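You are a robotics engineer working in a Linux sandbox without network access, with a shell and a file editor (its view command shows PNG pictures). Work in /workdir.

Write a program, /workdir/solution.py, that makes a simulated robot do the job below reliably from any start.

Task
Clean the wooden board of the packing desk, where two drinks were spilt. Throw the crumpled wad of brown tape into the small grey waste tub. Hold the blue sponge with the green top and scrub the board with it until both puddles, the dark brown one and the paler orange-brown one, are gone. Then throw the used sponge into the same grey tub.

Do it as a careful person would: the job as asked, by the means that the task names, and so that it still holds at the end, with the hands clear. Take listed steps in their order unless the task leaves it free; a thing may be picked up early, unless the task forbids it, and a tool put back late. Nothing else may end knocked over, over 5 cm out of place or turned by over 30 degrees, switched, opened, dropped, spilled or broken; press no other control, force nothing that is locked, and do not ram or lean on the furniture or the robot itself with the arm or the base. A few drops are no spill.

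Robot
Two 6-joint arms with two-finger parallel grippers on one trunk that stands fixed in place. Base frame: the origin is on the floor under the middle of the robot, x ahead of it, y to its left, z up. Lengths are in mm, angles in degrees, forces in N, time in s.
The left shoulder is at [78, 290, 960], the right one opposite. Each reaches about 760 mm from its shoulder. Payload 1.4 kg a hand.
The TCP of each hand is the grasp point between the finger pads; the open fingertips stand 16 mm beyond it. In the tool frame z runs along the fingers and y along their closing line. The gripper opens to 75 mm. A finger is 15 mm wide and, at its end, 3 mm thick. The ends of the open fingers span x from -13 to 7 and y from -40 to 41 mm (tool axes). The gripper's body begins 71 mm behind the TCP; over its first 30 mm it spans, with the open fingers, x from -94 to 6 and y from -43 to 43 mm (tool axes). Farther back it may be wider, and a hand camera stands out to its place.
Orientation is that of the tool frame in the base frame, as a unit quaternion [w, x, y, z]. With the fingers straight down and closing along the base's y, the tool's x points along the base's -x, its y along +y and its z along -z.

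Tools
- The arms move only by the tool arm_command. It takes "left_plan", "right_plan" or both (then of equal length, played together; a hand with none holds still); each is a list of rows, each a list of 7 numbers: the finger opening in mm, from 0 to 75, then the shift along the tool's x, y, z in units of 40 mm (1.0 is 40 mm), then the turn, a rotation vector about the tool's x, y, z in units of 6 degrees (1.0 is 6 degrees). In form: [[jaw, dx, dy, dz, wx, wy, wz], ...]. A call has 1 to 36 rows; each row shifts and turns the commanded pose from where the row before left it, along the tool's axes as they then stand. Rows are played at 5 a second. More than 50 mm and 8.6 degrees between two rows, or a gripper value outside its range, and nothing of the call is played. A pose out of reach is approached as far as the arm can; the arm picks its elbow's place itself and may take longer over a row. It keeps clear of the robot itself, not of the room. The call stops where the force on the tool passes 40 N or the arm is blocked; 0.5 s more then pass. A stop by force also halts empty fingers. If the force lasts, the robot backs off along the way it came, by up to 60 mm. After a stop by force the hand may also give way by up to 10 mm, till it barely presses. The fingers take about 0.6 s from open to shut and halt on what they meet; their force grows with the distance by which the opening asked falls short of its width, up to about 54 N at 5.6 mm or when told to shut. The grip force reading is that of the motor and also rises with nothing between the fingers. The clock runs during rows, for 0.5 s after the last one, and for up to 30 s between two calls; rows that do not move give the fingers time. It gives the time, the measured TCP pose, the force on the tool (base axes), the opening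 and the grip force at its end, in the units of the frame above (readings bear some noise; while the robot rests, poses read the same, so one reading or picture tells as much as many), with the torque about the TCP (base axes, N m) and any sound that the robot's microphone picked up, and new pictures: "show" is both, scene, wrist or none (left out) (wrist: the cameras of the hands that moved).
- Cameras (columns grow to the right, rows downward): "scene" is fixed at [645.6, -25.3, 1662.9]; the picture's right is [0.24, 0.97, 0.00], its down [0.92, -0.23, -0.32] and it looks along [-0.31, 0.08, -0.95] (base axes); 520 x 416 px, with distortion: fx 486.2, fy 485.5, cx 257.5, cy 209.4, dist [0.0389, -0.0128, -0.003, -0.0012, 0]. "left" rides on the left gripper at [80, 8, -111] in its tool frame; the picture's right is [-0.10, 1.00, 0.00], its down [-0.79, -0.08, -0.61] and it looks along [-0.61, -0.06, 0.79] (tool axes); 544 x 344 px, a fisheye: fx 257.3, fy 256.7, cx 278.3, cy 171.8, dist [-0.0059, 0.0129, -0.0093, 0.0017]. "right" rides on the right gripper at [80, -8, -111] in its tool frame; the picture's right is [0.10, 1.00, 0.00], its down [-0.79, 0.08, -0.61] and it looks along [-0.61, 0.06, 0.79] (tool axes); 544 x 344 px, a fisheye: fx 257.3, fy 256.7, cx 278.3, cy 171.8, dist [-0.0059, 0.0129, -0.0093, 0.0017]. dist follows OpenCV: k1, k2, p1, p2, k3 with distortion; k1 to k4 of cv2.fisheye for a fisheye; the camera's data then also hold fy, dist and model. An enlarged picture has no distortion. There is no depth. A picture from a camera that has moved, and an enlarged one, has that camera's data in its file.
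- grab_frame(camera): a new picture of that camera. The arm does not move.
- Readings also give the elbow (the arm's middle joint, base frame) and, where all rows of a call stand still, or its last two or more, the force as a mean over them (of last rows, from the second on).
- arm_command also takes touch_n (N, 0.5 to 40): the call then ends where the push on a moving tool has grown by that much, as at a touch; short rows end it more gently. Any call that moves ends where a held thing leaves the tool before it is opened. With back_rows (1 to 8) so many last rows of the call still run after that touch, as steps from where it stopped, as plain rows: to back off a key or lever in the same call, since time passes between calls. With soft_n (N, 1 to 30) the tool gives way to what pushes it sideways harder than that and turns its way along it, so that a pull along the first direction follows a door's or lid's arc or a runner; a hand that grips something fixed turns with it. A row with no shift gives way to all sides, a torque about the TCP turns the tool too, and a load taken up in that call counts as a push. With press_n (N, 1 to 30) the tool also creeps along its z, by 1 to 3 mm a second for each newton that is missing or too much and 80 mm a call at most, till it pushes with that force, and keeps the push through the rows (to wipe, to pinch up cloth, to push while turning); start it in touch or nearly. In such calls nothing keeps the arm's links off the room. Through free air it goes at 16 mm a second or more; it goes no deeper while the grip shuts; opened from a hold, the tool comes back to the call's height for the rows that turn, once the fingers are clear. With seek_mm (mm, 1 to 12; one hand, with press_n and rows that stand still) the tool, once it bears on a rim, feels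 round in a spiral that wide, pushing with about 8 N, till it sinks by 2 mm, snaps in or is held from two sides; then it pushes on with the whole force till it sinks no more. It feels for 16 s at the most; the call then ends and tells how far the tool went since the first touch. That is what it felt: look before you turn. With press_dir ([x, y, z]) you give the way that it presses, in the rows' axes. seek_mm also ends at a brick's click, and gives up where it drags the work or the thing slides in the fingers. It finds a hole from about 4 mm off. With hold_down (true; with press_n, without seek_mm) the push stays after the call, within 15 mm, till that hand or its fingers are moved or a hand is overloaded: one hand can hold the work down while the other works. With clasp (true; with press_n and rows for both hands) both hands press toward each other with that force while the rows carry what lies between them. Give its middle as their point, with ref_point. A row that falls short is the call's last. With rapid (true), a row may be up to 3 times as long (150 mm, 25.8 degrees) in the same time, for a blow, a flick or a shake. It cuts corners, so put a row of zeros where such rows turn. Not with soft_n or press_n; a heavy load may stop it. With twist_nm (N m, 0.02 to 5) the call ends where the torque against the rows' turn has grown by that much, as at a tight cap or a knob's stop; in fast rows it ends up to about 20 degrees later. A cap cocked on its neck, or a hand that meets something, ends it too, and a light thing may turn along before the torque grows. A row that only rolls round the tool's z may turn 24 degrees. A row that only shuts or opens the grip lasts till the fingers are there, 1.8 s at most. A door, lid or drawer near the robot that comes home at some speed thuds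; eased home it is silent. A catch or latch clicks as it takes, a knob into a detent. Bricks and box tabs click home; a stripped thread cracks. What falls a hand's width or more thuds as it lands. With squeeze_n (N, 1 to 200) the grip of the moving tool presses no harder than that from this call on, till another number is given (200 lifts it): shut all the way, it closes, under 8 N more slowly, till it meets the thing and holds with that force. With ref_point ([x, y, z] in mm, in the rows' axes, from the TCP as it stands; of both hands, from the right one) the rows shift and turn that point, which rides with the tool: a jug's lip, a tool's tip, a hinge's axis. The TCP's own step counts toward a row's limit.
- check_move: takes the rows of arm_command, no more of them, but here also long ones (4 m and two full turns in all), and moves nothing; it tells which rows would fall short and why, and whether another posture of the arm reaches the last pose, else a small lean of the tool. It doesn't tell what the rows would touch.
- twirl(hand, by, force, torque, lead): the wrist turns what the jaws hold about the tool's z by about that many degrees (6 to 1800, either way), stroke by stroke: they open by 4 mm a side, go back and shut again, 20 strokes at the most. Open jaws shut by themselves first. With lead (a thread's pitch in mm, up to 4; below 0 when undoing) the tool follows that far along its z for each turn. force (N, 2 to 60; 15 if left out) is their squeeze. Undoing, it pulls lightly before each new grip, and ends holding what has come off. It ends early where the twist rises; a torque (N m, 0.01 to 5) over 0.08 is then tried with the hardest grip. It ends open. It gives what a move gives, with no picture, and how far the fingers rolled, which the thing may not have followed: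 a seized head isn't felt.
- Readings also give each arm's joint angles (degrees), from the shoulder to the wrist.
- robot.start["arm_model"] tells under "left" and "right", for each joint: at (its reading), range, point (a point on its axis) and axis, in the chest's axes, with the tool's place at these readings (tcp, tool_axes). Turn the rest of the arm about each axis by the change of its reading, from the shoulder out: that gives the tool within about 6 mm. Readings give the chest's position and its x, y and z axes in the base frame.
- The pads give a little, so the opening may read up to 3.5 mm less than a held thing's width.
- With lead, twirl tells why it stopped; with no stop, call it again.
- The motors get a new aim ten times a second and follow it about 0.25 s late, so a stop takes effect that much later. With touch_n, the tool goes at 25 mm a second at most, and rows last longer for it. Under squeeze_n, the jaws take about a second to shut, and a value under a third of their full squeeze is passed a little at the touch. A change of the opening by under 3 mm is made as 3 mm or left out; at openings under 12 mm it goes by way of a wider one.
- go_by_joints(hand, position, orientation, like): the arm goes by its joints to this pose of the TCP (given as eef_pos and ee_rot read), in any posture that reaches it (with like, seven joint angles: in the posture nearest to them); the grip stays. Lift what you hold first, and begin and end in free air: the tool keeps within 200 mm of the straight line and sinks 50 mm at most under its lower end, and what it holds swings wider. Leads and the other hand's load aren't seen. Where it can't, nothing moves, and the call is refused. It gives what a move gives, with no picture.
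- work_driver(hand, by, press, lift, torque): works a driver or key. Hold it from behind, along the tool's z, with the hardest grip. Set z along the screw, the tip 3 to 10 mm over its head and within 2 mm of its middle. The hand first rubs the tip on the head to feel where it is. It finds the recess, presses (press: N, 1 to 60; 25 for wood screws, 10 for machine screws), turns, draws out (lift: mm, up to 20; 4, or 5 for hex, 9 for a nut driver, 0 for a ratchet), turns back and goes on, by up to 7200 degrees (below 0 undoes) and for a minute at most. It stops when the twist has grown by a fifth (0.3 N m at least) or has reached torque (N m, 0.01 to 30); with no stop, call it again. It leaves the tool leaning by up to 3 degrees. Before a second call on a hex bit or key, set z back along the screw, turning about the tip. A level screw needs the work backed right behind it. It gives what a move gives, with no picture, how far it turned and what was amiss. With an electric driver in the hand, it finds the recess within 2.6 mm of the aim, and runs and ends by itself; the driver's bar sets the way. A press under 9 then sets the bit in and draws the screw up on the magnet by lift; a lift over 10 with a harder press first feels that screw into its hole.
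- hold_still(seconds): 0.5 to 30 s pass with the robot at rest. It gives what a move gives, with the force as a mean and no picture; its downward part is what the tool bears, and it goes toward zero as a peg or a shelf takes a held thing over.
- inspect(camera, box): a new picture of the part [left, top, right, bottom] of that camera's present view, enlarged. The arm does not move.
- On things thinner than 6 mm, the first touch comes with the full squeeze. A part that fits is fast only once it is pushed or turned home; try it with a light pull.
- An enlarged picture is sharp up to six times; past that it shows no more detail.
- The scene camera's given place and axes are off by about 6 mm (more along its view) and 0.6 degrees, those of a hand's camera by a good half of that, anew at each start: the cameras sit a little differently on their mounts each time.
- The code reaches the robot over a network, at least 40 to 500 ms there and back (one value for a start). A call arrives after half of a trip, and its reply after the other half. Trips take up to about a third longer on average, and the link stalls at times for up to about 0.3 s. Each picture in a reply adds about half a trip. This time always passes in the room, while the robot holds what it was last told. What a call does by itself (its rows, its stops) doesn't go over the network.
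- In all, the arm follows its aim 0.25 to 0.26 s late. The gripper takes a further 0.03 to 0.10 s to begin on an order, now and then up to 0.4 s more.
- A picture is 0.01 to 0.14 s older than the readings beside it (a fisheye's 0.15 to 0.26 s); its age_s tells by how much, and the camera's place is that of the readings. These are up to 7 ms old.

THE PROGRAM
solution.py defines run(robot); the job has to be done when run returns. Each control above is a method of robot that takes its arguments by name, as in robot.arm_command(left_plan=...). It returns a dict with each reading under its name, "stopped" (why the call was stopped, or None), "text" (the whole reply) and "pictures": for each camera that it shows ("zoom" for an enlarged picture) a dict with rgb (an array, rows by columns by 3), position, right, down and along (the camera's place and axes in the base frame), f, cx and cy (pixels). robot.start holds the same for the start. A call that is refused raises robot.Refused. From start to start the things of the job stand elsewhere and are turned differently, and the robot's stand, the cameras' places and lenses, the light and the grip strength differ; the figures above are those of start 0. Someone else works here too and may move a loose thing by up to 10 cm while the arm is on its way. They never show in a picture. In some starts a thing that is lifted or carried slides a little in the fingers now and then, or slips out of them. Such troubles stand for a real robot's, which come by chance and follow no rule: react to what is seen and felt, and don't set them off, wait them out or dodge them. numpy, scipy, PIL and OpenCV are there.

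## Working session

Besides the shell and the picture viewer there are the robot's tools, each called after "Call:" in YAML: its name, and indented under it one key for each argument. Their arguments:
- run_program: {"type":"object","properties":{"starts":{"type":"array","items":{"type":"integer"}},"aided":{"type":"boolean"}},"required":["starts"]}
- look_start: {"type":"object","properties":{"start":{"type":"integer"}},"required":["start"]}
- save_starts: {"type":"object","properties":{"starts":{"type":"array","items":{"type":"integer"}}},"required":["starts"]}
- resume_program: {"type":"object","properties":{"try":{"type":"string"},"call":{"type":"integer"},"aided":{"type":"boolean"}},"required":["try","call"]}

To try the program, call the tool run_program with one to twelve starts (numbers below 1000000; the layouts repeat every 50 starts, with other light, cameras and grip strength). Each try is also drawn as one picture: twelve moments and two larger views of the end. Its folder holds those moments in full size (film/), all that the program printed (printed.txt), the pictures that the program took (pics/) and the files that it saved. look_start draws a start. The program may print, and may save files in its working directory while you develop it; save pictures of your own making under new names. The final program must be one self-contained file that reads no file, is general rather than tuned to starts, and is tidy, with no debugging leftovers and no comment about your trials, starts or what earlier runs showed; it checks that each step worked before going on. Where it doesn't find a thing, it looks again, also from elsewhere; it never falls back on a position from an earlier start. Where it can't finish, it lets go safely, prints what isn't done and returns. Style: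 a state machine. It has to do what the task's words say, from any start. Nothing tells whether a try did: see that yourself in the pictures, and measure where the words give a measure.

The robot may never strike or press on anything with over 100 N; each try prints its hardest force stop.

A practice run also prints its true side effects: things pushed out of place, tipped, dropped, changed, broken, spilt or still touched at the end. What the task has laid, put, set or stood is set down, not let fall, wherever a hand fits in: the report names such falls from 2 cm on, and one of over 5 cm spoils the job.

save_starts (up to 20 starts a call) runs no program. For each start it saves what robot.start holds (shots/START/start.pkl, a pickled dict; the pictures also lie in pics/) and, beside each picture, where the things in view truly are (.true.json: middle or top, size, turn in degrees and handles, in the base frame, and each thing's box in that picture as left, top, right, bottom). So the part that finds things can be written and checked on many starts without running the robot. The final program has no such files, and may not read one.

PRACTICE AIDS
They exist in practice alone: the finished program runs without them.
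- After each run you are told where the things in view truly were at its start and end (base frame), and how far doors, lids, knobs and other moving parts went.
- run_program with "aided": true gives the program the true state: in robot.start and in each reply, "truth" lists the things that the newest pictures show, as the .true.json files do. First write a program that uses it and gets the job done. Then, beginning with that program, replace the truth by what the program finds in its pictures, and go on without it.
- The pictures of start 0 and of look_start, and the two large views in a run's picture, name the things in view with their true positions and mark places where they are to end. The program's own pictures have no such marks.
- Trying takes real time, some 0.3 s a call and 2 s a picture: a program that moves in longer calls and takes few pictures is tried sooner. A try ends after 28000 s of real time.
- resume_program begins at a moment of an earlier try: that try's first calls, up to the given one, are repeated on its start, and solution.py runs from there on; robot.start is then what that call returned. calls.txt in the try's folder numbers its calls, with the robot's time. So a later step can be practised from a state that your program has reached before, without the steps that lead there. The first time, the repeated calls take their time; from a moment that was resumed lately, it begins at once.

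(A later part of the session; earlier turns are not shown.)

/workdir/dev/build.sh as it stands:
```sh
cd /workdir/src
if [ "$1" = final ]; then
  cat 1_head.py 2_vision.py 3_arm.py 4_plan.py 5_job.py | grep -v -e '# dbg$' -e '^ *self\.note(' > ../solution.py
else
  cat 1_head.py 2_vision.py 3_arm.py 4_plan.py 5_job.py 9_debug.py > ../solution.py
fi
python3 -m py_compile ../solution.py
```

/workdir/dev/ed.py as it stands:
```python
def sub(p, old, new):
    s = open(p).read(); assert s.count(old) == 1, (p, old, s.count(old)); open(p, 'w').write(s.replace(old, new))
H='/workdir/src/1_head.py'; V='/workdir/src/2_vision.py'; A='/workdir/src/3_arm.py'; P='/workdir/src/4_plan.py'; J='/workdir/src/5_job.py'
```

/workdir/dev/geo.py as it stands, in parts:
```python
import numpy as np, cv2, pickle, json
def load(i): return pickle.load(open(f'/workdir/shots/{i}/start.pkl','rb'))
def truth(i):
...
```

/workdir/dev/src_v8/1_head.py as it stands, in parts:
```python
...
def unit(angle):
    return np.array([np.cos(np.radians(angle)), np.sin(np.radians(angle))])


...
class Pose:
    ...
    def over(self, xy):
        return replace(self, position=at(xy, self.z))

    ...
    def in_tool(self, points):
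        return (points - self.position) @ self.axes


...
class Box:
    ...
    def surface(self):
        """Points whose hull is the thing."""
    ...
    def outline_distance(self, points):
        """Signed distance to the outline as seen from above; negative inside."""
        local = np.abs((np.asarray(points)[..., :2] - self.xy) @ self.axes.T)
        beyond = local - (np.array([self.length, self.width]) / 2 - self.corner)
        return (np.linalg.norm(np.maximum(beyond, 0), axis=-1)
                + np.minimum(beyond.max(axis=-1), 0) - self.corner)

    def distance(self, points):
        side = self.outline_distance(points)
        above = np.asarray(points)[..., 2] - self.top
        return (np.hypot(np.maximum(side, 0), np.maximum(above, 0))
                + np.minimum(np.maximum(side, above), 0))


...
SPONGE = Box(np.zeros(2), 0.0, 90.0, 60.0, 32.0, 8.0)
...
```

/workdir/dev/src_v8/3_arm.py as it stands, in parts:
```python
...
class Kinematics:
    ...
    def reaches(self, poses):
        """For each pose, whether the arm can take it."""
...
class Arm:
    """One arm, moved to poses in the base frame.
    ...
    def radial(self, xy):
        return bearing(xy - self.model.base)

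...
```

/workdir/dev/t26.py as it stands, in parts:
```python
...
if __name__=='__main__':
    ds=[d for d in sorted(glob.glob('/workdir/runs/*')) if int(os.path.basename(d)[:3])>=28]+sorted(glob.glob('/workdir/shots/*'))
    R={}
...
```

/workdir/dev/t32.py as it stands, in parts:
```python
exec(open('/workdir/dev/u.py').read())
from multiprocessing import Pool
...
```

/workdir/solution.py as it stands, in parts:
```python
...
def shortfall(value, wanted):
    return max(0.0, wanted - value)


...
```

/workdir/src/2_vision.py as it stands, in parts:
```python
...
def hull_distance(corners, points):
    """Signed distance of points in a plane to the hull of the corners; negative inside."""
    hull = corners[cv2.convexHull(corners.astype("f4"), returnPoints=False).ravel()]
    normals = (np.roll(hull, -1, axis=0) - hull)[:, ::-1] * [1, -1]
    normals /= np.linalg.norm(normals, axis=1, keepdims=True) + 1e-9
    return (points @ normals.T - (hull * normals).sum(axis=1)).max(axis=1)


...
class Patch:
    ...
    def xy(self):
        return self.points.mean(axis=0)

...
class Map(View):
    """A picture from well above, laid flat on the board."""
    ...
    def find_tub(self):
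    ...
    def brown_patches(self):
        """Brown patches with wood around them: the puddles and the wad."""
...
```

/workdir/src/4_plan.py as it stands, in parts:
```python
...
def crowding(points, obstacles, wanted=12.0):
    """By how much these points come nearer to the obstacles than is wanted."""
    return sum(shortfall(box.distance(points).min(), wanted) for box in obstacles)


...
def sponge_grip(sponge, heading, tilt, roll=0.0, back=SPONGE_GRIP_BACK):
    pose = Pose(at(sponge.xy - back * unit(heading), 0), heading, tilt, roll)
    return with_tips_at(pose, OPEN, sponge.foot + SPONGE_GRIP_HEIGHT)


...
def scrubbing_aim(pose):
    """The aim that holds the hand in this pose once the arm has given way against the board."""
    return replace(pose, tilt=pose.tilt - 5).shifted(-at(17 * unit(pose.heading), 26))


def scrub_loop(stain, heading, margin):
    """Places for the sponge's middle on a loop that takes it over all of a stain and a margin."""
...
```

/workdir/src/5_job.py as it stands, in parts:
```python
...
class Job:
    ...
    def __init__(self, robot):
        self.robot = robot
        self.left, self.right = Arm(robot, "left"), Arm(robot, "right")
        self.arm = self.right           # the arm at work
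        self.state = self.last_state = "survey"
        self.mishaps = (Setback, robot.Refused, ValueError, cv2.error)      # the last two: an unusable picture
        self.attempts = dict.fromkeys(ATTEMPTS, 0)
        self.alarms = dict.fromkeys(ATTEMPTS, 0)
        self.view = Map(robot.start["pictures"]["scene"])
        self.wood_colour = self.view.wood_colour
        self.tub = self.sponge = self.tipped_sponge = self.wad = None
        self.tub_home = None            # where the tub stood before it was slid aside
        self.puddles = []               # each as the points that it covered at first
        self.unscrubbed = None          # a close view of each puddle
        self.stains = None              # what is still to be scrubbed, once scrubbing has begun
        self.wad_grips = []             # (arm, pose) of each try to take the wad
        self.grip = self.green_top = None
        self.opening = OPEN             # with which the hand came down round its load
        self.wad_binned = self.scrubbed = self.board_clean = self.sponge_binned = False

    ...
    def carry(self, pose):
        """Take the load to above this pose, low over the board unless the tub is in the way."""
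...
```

View /workdir/view/b.png

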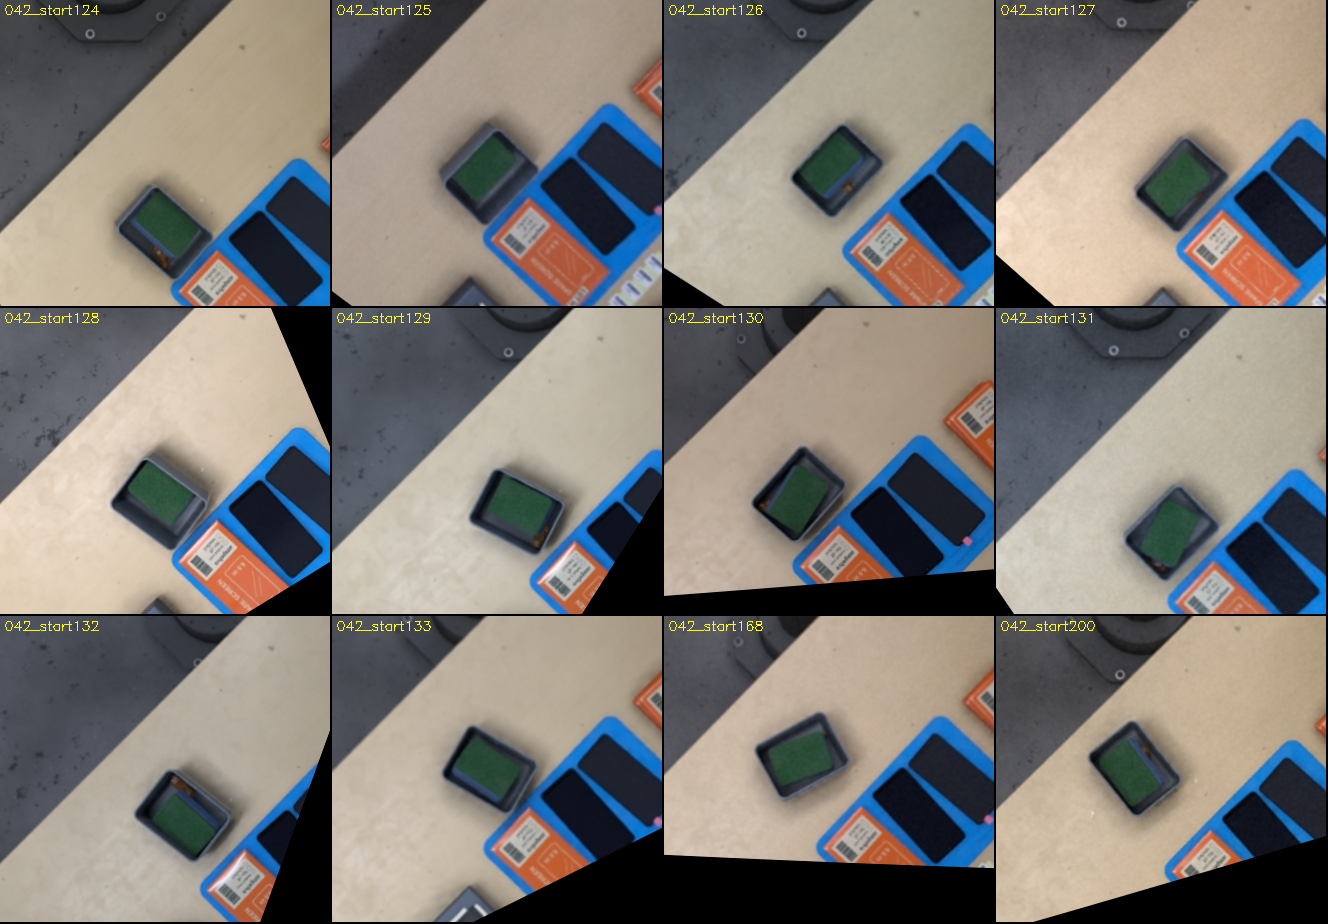

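```bash
cd /workdir/dev; python3 t32.py 42 42; cd ../runs/042_start200; sed -n '/STATE scrub/,$p' log.txt | cut -c1-200 | head -60; ls pics/*zoom.png | tr '\n' ' '
```

```text
12 6
#117 t190 p30 STATE scrub 
#121 t194 p32 load located [-3.8 -3.8] [ 7.4 -2.  -7.7] |r [402.2  30.6 799.6] [95.8 40.9 -1.9] w28.3 F[-1.7 -0.5 -0.7] T:sponge[394.  42. 788.]
#125 t196 p34 load located [-0. -0.] [ 3.7 -5.8 -7.7] |r [399.2  26.3 799.6] [96.  40.6 -1.6] w28.3 F[ 4.3  3.5 -1.1] T:sponge[391.  37. 788.]
   td [401.4  27.5 782.1] 4.83 5.30 [-0.5 -0.6  1.7]
   td [403.3  29.7 775.1] 11.03 5.30 [-3.3 -3.1  5.3]
   td [403.9  31.6 772.8] 15.73 5.30 [-1.9 -2.2  7. ]
#129 t202 p34 down [395.8  48.9] Pose([397.9  43.9 773.8] [96.1 46.2 -2.3]) 12 [93.7 78.2] |r [403.9  31.6 772.8] [96.1 42.2 -3.2] w28.7 F[-1.9 -2.2  7. ] T:sponge[396.  40. 767.]
#131 t214 p34 rubbed 17.43 |r [419.7  42.9 774.5] [96.4 44.3 -7.7] w28.7 F[5.1 3.8 1.3] T:sponge[414.  56. 768.]
#133 t227 p34 rubbed 15.83 |r [399.7  49.8 772.9] [97.8 45.6 -3.4] w28.7 F[1.7 4.9 2.2] T:sponge[388.  64. 767.]
#135 t239 p34 rubbed 16.83 |r [422.5  45.3 773.9] [96.4 44.6 -8.2] w28.7 F[6.1 5.3 0. ] T:sponge[417.  58. 768.]
#137 t252 p34 rubbed 16.03 |r [399.2  50.9 773.1] [98.  45.8 -3.5] w28.7 F[2.9 5.9 1.5] T:sponge[388.  65. 767.]
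#138 t253 p34 STATE scrub 
#143 t260 p36 load located [-11.2   9.3] [ 3.7 -5.8 -7.7] |r [ 598.2 -159.2  811.8] [-13.8  41.3  -2.1] w28.3 F[0.5 0.8 2. ] T:sponge[ 604. -155.  804.]
#146 t262 p38 load located [-0.9  2.8] [-7.5  3.6 -7.7] |r [ 586.5 -154.3  800.9] [-14.   40.5  -2.7] w28.3 F[ 0.7 -0.2  0.3] T:sponge[ 592. -153.  792.]
   td [ 588.5 -152.4  780.4] 8.30 6.40 [ 0.9 -0.3  2.5]
   td [ 591.1 -152.2  773.3] 15.90 6.40 [-2.  -0.5  4.2]
   td [ 593.2 -151.4  770.2] 19.90 6.40 [-6.  -1.8  5.1]
   td [ 594.1 -151.6  768.4] 21.20 6.40 [-5.1 -1.3  8. ]
#151 t268 p38 down [ 618.6 -142.3] Pose([ 603.7 -156.4  773.8] [-14.2  46.2  -2.3]) 12 [64.9 49.4] |r [ 594.1 -151.6  768.4] [-14.5  43.1  -1.6] w28.7 F[-5.1 -1.3  8. ] T:sponge[ 599. -150.  767.]
#153 t280 p38 rubbed 23.10 |r [ 612.5 -157.8  770.3] [-16.   47.   -0.1] w28.7 F[7.  0.3 1.4] T:sponge[ 621. -160.  768.]
#155 t290 p38 rubbed 21.10 |r [ 605.3 -147.6  768.3] [-15.1  45.8  -0.6] w28.7 F[5.  2.7 2.7] T:sponge[ 611. -145.  767.]
#157 t302 p38 rubbed 23.00 |r [ 614.  -157.6  770.2] [-16.   46.9  -0.1] w28.7 F[10.1  1.5 -0.4] T:sponge[ 622. -159.  768.]
#159 t313 p38 rubbed 21.40 |r [ 605.1 -147.9  768.6] [-15.5  46.   -0.8] w28.7 F[3.7 2.2 3.2] T:sponge[ 611. -146.  767.]
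#160 t314 p38 STATE check_board 
#163 t318 p39 residue [395.8  48.9] 0  |r [ 616.7 -140.2  866.7] [15.6 46.4 -0.2] w28.3 F[2.2 1.7 0.6] T:sponge[ 621. -133.  861.]
#165 t323 p40 residue [ 618.6 -142.3] 1179 [ 620.  -117.4] |r [407.8 202.3 869.9] [55.2 46.7  0.1] w28.3 F[-3.5 -6.3  0.4] T:sponge[401. 218. 860.]
#165 t323 p40 STATE scrub 
#169 t329 p42 load located [-0. -0.] [-8.5  6.4 -7.7] |r [ 594.4 -124.3  808.8] [ 3.5 41.4 -2.4] w28.3 F[ 0.5 -0.1  2.5] T:sponge[ 599. -118.  801.]
   td [ 596.5 -121.   774.9] 11.57 5.50 [-4.9 -1.4  4.2]
   td [ 599.9 -121.1  770.2] 18.27 5.50 [-5.6 -2.3  6.3]
   td [ 601.  -120.2  768.5] 21.27 5.50 [-5.6 -0.8  5.9]
#173 t335 p42 down [ 620.  -117.4] Pose([ 610.9 -122.1  773.8] [ 3.1 46.2 -2.3]) 12 [73.1 47.2] |r [ 601.  -120.2  768.5] [ 3.4 43.4 -2. ] w28.7 F[-5.6 -0.8  5.9] T:sponge[ 605. -117.  767.]
#175 t346 p42 rubbed 22.87 |r [ 620.7 -125.6  770.1] [ 2.1 47.3 -1.5] w28.7 F[8.2 1.1 1.4] T:sponge[ 629. -125.  768.]
#177 t356 p42 rubbed 20.87 |r [ 611.3 -118.1  768.1] [ 2.2 45.7 -1.8] w28.7 F[4.7 2.  2.8] T:sponge[ 616. -114.  767.]
#179 t366 p42 rubbed 23.47 |r [ 622.5 -126.   770.7] [ 2.1 47.2 -1.5] w28.7 F[8.6 0.7 0.7] T:sponge[ 630. -125.  768.]
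#181 t377 p42 rubbed 20.87 |r [ 611.2 -118.6  768.1] [ 2.4 45.4 -2.1] w28.7 F[3.4 1.9 3. ] T:sponge[ 616. -114.  767.]
#182 t378 p42 STATE check_board 
#185 t381 p43 residue [395.8  48.9] 0  |r [ 616.1 -140.4  863.3] [15.5 45.7 -0.2] w28.3 F[ 3.9  3.3 -0.2] T:sponge[ 620. -133.  857.]
#187 t387 p44 residue [ 618.6 -142.3] 0  |r [406.4 200.8 866.8] [55.5 46.6  0.1] w28.3 F[-2.3 -4.  -0.1] T:sponge[402. 215. 856.]
#187 t387 p44 STATE bin_sponge 
#187 t387 p44 drop Pose([536.2 -20.6 846.9] [40.6 46.2  0. ]) |r [406.4 200.8 866.8] [55.5 46.6  0.1] w28.3 F[-2.3 -4.  -0.1] T:sponge[402. 215. 856.]
#191 t391 p46 load located [ 0.9 -8.1] [-8.5  6.4 -7.7] |r [533.  -22.9 847.8] [40.5 45.   0. ] w28.3 F[ 1.8  1.  -2.2] T:wad[527.  -4. 764.] T:sponge[533. -12. 841.] T:tub[541. -18. 780.]
#194 t393 p48 load located [ 0.9 -0.9] [-7.6 -1.7 -7.7] |r [535.5 -27.3 848.5] [40.8 45.1  0.2] w28.3 F[ 7.   5.2 -2.2] T:wad[527.  -4. 764.] T:sponge[535. -15. 841.] T:tub[541. -18. 780.]
#194 t393 p48 release Pose([538.  -29.5 846.9] [40.6 46.2  0. ]) |r [535.5 -27.3 848.5] [40.8 45.1  0.2] w28.3 F[ 7.   5.2 -2.2] T:wad[527.  -4. 764.] T:sponge[535. -15. 841.] T:tub[541. -18. 780.]
#197 t402 p48 let go |r [537.9 -27.7 881.5] [40.7 45.4  0.1] w0.3 F[ 2.5  1.9 -1.5] T:wad[521.  -1. 765.] T:sponge[544. -22. 782.] T:tub[541. -18. 780.]
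#197 t402 p48 STATE survey 
#200 t406 p50 in tub True True |r [ 269.1 -441.  1000.2] [-30.2  12.3  -0.2] w0.3 F[-3.3  3.  -2.3]
#200 t406 p50 survey Box([543.9 -24.4] yaw 39 foot 750.0) Box([545.  -36.5] yaw 38 foot 750.0) None <[395.8  48.9] [ 618.6 -142.3]> |r [ 269.1 -441.  1000.2] [-30.2  12.3  -0.2] w0.3 F[-3.3  3.  -2.3]
#201 t406 p51 end 0 |r [ 269.1 -441.  1000.2] [-30.2  12.3  -0.2] w0.3 F[-3.3  3.  -2.3] T:wad[521.  -1. 765.] T:sponge[544. -22. 782.] T:tub[541. -18. 780.]
#202 t406 p52 end 40 |r [ 269.1 -441.  1000.2] [-30.2  12.3  -0.2] w0.3 F[-3.3  3.  -2.3] T:wad[521.  -1. 765.] T:sponge[544. -22. 782.] T:tub[541. -18. 780.]
pics/041_zoom.png pics/082_zoom.png pics/119_zoom.png pics/120_zoom.png pics/121_zoom.png pics/142_zoom.png pics/146_zoom.png pics/169_zoom.png pics/172_zoom.png pics/192_zoom.png pics/194_zoom.png pics/198_zoom.png pics/216_zoom.png pics/218_zoom.png pics/222_zoom.png pics/225_zoom.png pics/231_zoom.png pics/232_zoom.png pics/233_zoom.png 
```

View /workdir/view/a.png

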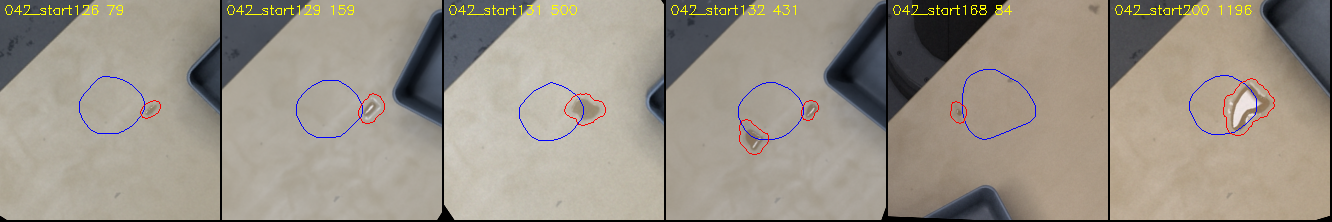

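```bash
cd /workdir/dev; ls ../shots | tr '\n' ' '; cat > t33.py <<'EOF'
exec(open('/workdir/dev/u.py').read())
import pickle
from multiprocessing import Pool
class R: pass
def loops(arm, stain, grip, tub, margin, clearance):
    hand=arm.hand(); shares=np.linspace(1,-0.5,10); out=[]
    for turn in [0,-15,15,-30,30,-50,50]:
        heading=arm.radial(stain.mean(axis=0))+turn
        pose = replace(grip.over((0, 0)), heading=heading)
        lead = pose.carry(arm.load)[:, :2].mean(axis=0)
        places = scrub_loop(stain, heading, margin) - lead
        middle = places.mean(axis=0)
        poses = [pose.over(middle + share * (xy - middle)) for xy in places for share in shares]
        fine = arm.model.reaches([scrubbing_aim(p) for p in poses])
        fine = (fine & [not crowding(p.carry(hand), [tub], clearance) for p in poses]).reshape(len(places), -1)
        loop = [poses[k * len(shares) + row.argmax()] for k, row in enumerate(fine) if row.any()]
        if len(loop)>3:
            covers = [replace(SPONGE, xy=p.xy + lead, yaw=p.heading).outline_distance(stain) < -14 for p in loop]
            dwell = np.mean(covers, axis=0)
            old=5 * np.mean(dwell < 0.1) - np.percentile(dwell, 2) + abs(turn) / 100
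            beyond=-hull_distance(np.vstack([p.carry(arm.load)[:, :2] for p in loop]),stain).max()
            out.append((turn,old,beyond))
    return out
def one(d):
    r=R(); r.start=pickle.load(open(d+'/start.pkl','rb'))
    arm=Arm(r,'right'); v=Map(r.start['pictures']['scene']); tub=v.find_tub()
    ps=sorted([p for p in v.brown_patches() if p.area>1700],key=lambda p:arm.distance(p.xy))
    if not tub or not ps: return None
    sp=replace(SPONGE,xy=np.array([450.,100]),yaw=30); grip=sponge_grip(sp,30,46)
    arm.load=grip.in_tool(sp.surface()); arm.width=30
    p=ps[-1]
    if p.xy[1]>-40: return None
    stain=p.xy+32*np.array([unit(a)*s for a in range(0,360,10) for s in np.sqrt(np.linspace(0.02,1,12))])
    res=[]
    for m,c in ((0,2),(0,9),(7,9),(7,5),(7,2)):
        L=loops(arm,stain,grip,tub,m,c)
        o=min(L,key=lambda x:x[1]); n=min(L,key=lambda x:abs(x[0])/10-min(x[2],42))
        res.append((o[0],o[2],n[0],n[2]))
    return os.path.basename(d),tub.outline_distance(stain).min(),res
ds=[d for d in sorted(glob.glob('/workdir/shots/*')) if os.path.exists(d+'/start.pkl')]
with Pool(4) as P: O=[o for o in P.map(one,ds) if o]
for n,g,res in O[:14]: print(n,'gap %.0f'%g,' | '.join('%3d:%2.0f %3d:%2.0f'%x for x in res))
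A=np.array([o[2] for o in O]); print(len(O))
for k,name in ((1,'old'),(3,'new')): print(name,'median',np.median(A[:,:,k],0),'p10',np.percentile(A[:,:,k],10,axis=0),'min',A[:,:,k].min(0))
EOF
python3 t33.py
```

```text
0 1 10 11 12 13 14 15 16 17 18 19 2 20 21 22 23 24 25 26 27 28 29 3 30 31 32 33 34 35 36 37 38 39 4 5 6 7 8 9 0 gap 52 -30:15  15:36 | -15:27  30:36 | -15:25  30:39 | -30:12  15:39 | -30:12  30:43
1 gap 45 -50:27   0:36 | -50:21   0:36 | -50:18 -15:39 | -50:21   0:43 | -50:26   0:43
10 gap 50 -50:32   0:36 | -50:27   0:36 | -50:26   0:43 | -50:32   0:43 | -50:32   0:43
11 gap 104  30:36   0:36 |  30:36   0:36 |  50:-2   0:43 |  50:-2   0:43 |  50:-2   0:43
12 gap 49  30:36   0:36 |  30:36 -15:36 |  30:41 -15:43 |  15:43 -15:43 |  30:43 -15:43
13 gap 55 -50:36   0:36 | -50:32   0:36 | -50:32   0:43 | -50:39   0:43 | -50:43   0:43
14 gap 55   0:36   0:36 |  30:36   0:36 |  30:43 -15:43 |  50:39 -15:43 |  50:39   0:43
15 gap 96 -50:21   0:36 | -50:18   0:36 | -50:17   0:43 | -50:26   0:43 | -50:26   0:43
16 gap 70   0:36   0:36 |   0:36   0:36 | -50:36   0:43 | -50:36   0:43 | -50:36   0:43
17 gap 58   0:36   0:36 |  15:36   0:36 |  15:43 -15:43 |  15:43   0:43 |  15:43   0:43
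18 gap 51 -30:32   0:36 | -30:32  15:36 | -30:32  15:43 | -30:32  15:43 | -30:39  15:43
19 gap 53  50:21   0:36 |  50:21   0:36 |  50:26 -15:43 | -50:26 -15:43 | -50:26   0:43
2 gap 63 -50:32   0:36 | -50:21   0:36 | -50:18   0:43 | -50:25   0:43 | -50:32   0:43
20 gap 62  50:21   0:36 |  50:21   0:36 |  50:26   0:43 |  50:26   0:43 |  50:26   0:43
40
old median [32.36 31.44 26.88 28.02 31.91] p10 [20.38 20.95 12.03 10.68 10.68] min [ 1.9  10.75 -2.   -2.   -2.  ]
new median [36. 36. 43. 43. 43.] p10 [36.   36.   38.7  42.57 43.  ] min [26.68 26.68 25.45 25.45 25.45]
```

```bash
cd /workdir/dev; cat > e56.py <<'EOF'
from ed import *
sub(P, '''            covers = [replace(SPONGE, xy=p.xy + lead, yaw=p.heading).outline_distance(stain) < -14 for p in loop]
            dwell = np.mean(covers, axis=0)
            options.append((5 * np.mean(dwell < 0.1) - np.percentile(dwell, 2) + abs(turn) / 100, loop))
''', '''            swept = np.vstack([p.carry(arm.load)[:, :2] for p in loop])
            past_the_rim = -hull_distance(swept, stain).max()
            options.append((shortfall(past_the_rim, 42) + abs(turn) / 10, loop))
''')
EOF
python3 e56.py; sh build.sh; sed -n '/^def plan_scrub/,/^# ----/p' ../solution.py
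```

```text
def plan_scrub(arm, stain, grip, tub, headings, margin):
    """A loop of poses that scrubs the stain with the sponge as taken by this grip, or None.

    Each pose is drawn toward the stain's middle as far as reach and the tub demand; a wider
    margin also lets it come nearer to the tub.
    """
    hand, clearance = arm.hand(), 16 - margin
    shares = np.linspace(1, -0.5, 10)
    options = []
    for heading in headings:
        pose = replace(grip.over((0, 0)), heading=heading)
        turn = heading - arm.radial(stain.mean(axis=0))
        lead = pose.carry(arm.load)[:, :2].mean(axis=0)
        places = scrub_loop(stain, heading, margin) - lead
        middle = places.mean(axis=0)
        poses = [pose.over(middle + share * (xy - middle)) for xy in places for share in shares]
        fine = arm.model.reaches([scrubbing_aim(p) for p in poses])
        fine = (fine & [not crowding(p.carry(hand), [tub], clearance) for p in poses]).reshape(len(places), -1)
        loop = [poses[k * len(shares) + row.argmax()] for k, row in enumerate(fine) if row.any()]
        if len(loop) > 3:
            swept = np.vstack([p.carry(arm.load)[:, :2] for p in loop])
            past_the_rim = -hull_distance(swept, stain).max()
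            options.append((shortfall(past_the_rim, 42) + abs(turn) / 10, loop))
    return min(options, key=lambda option: option[0])[1] if options else None


# ----------------------------------------------------------------------------- the job
```

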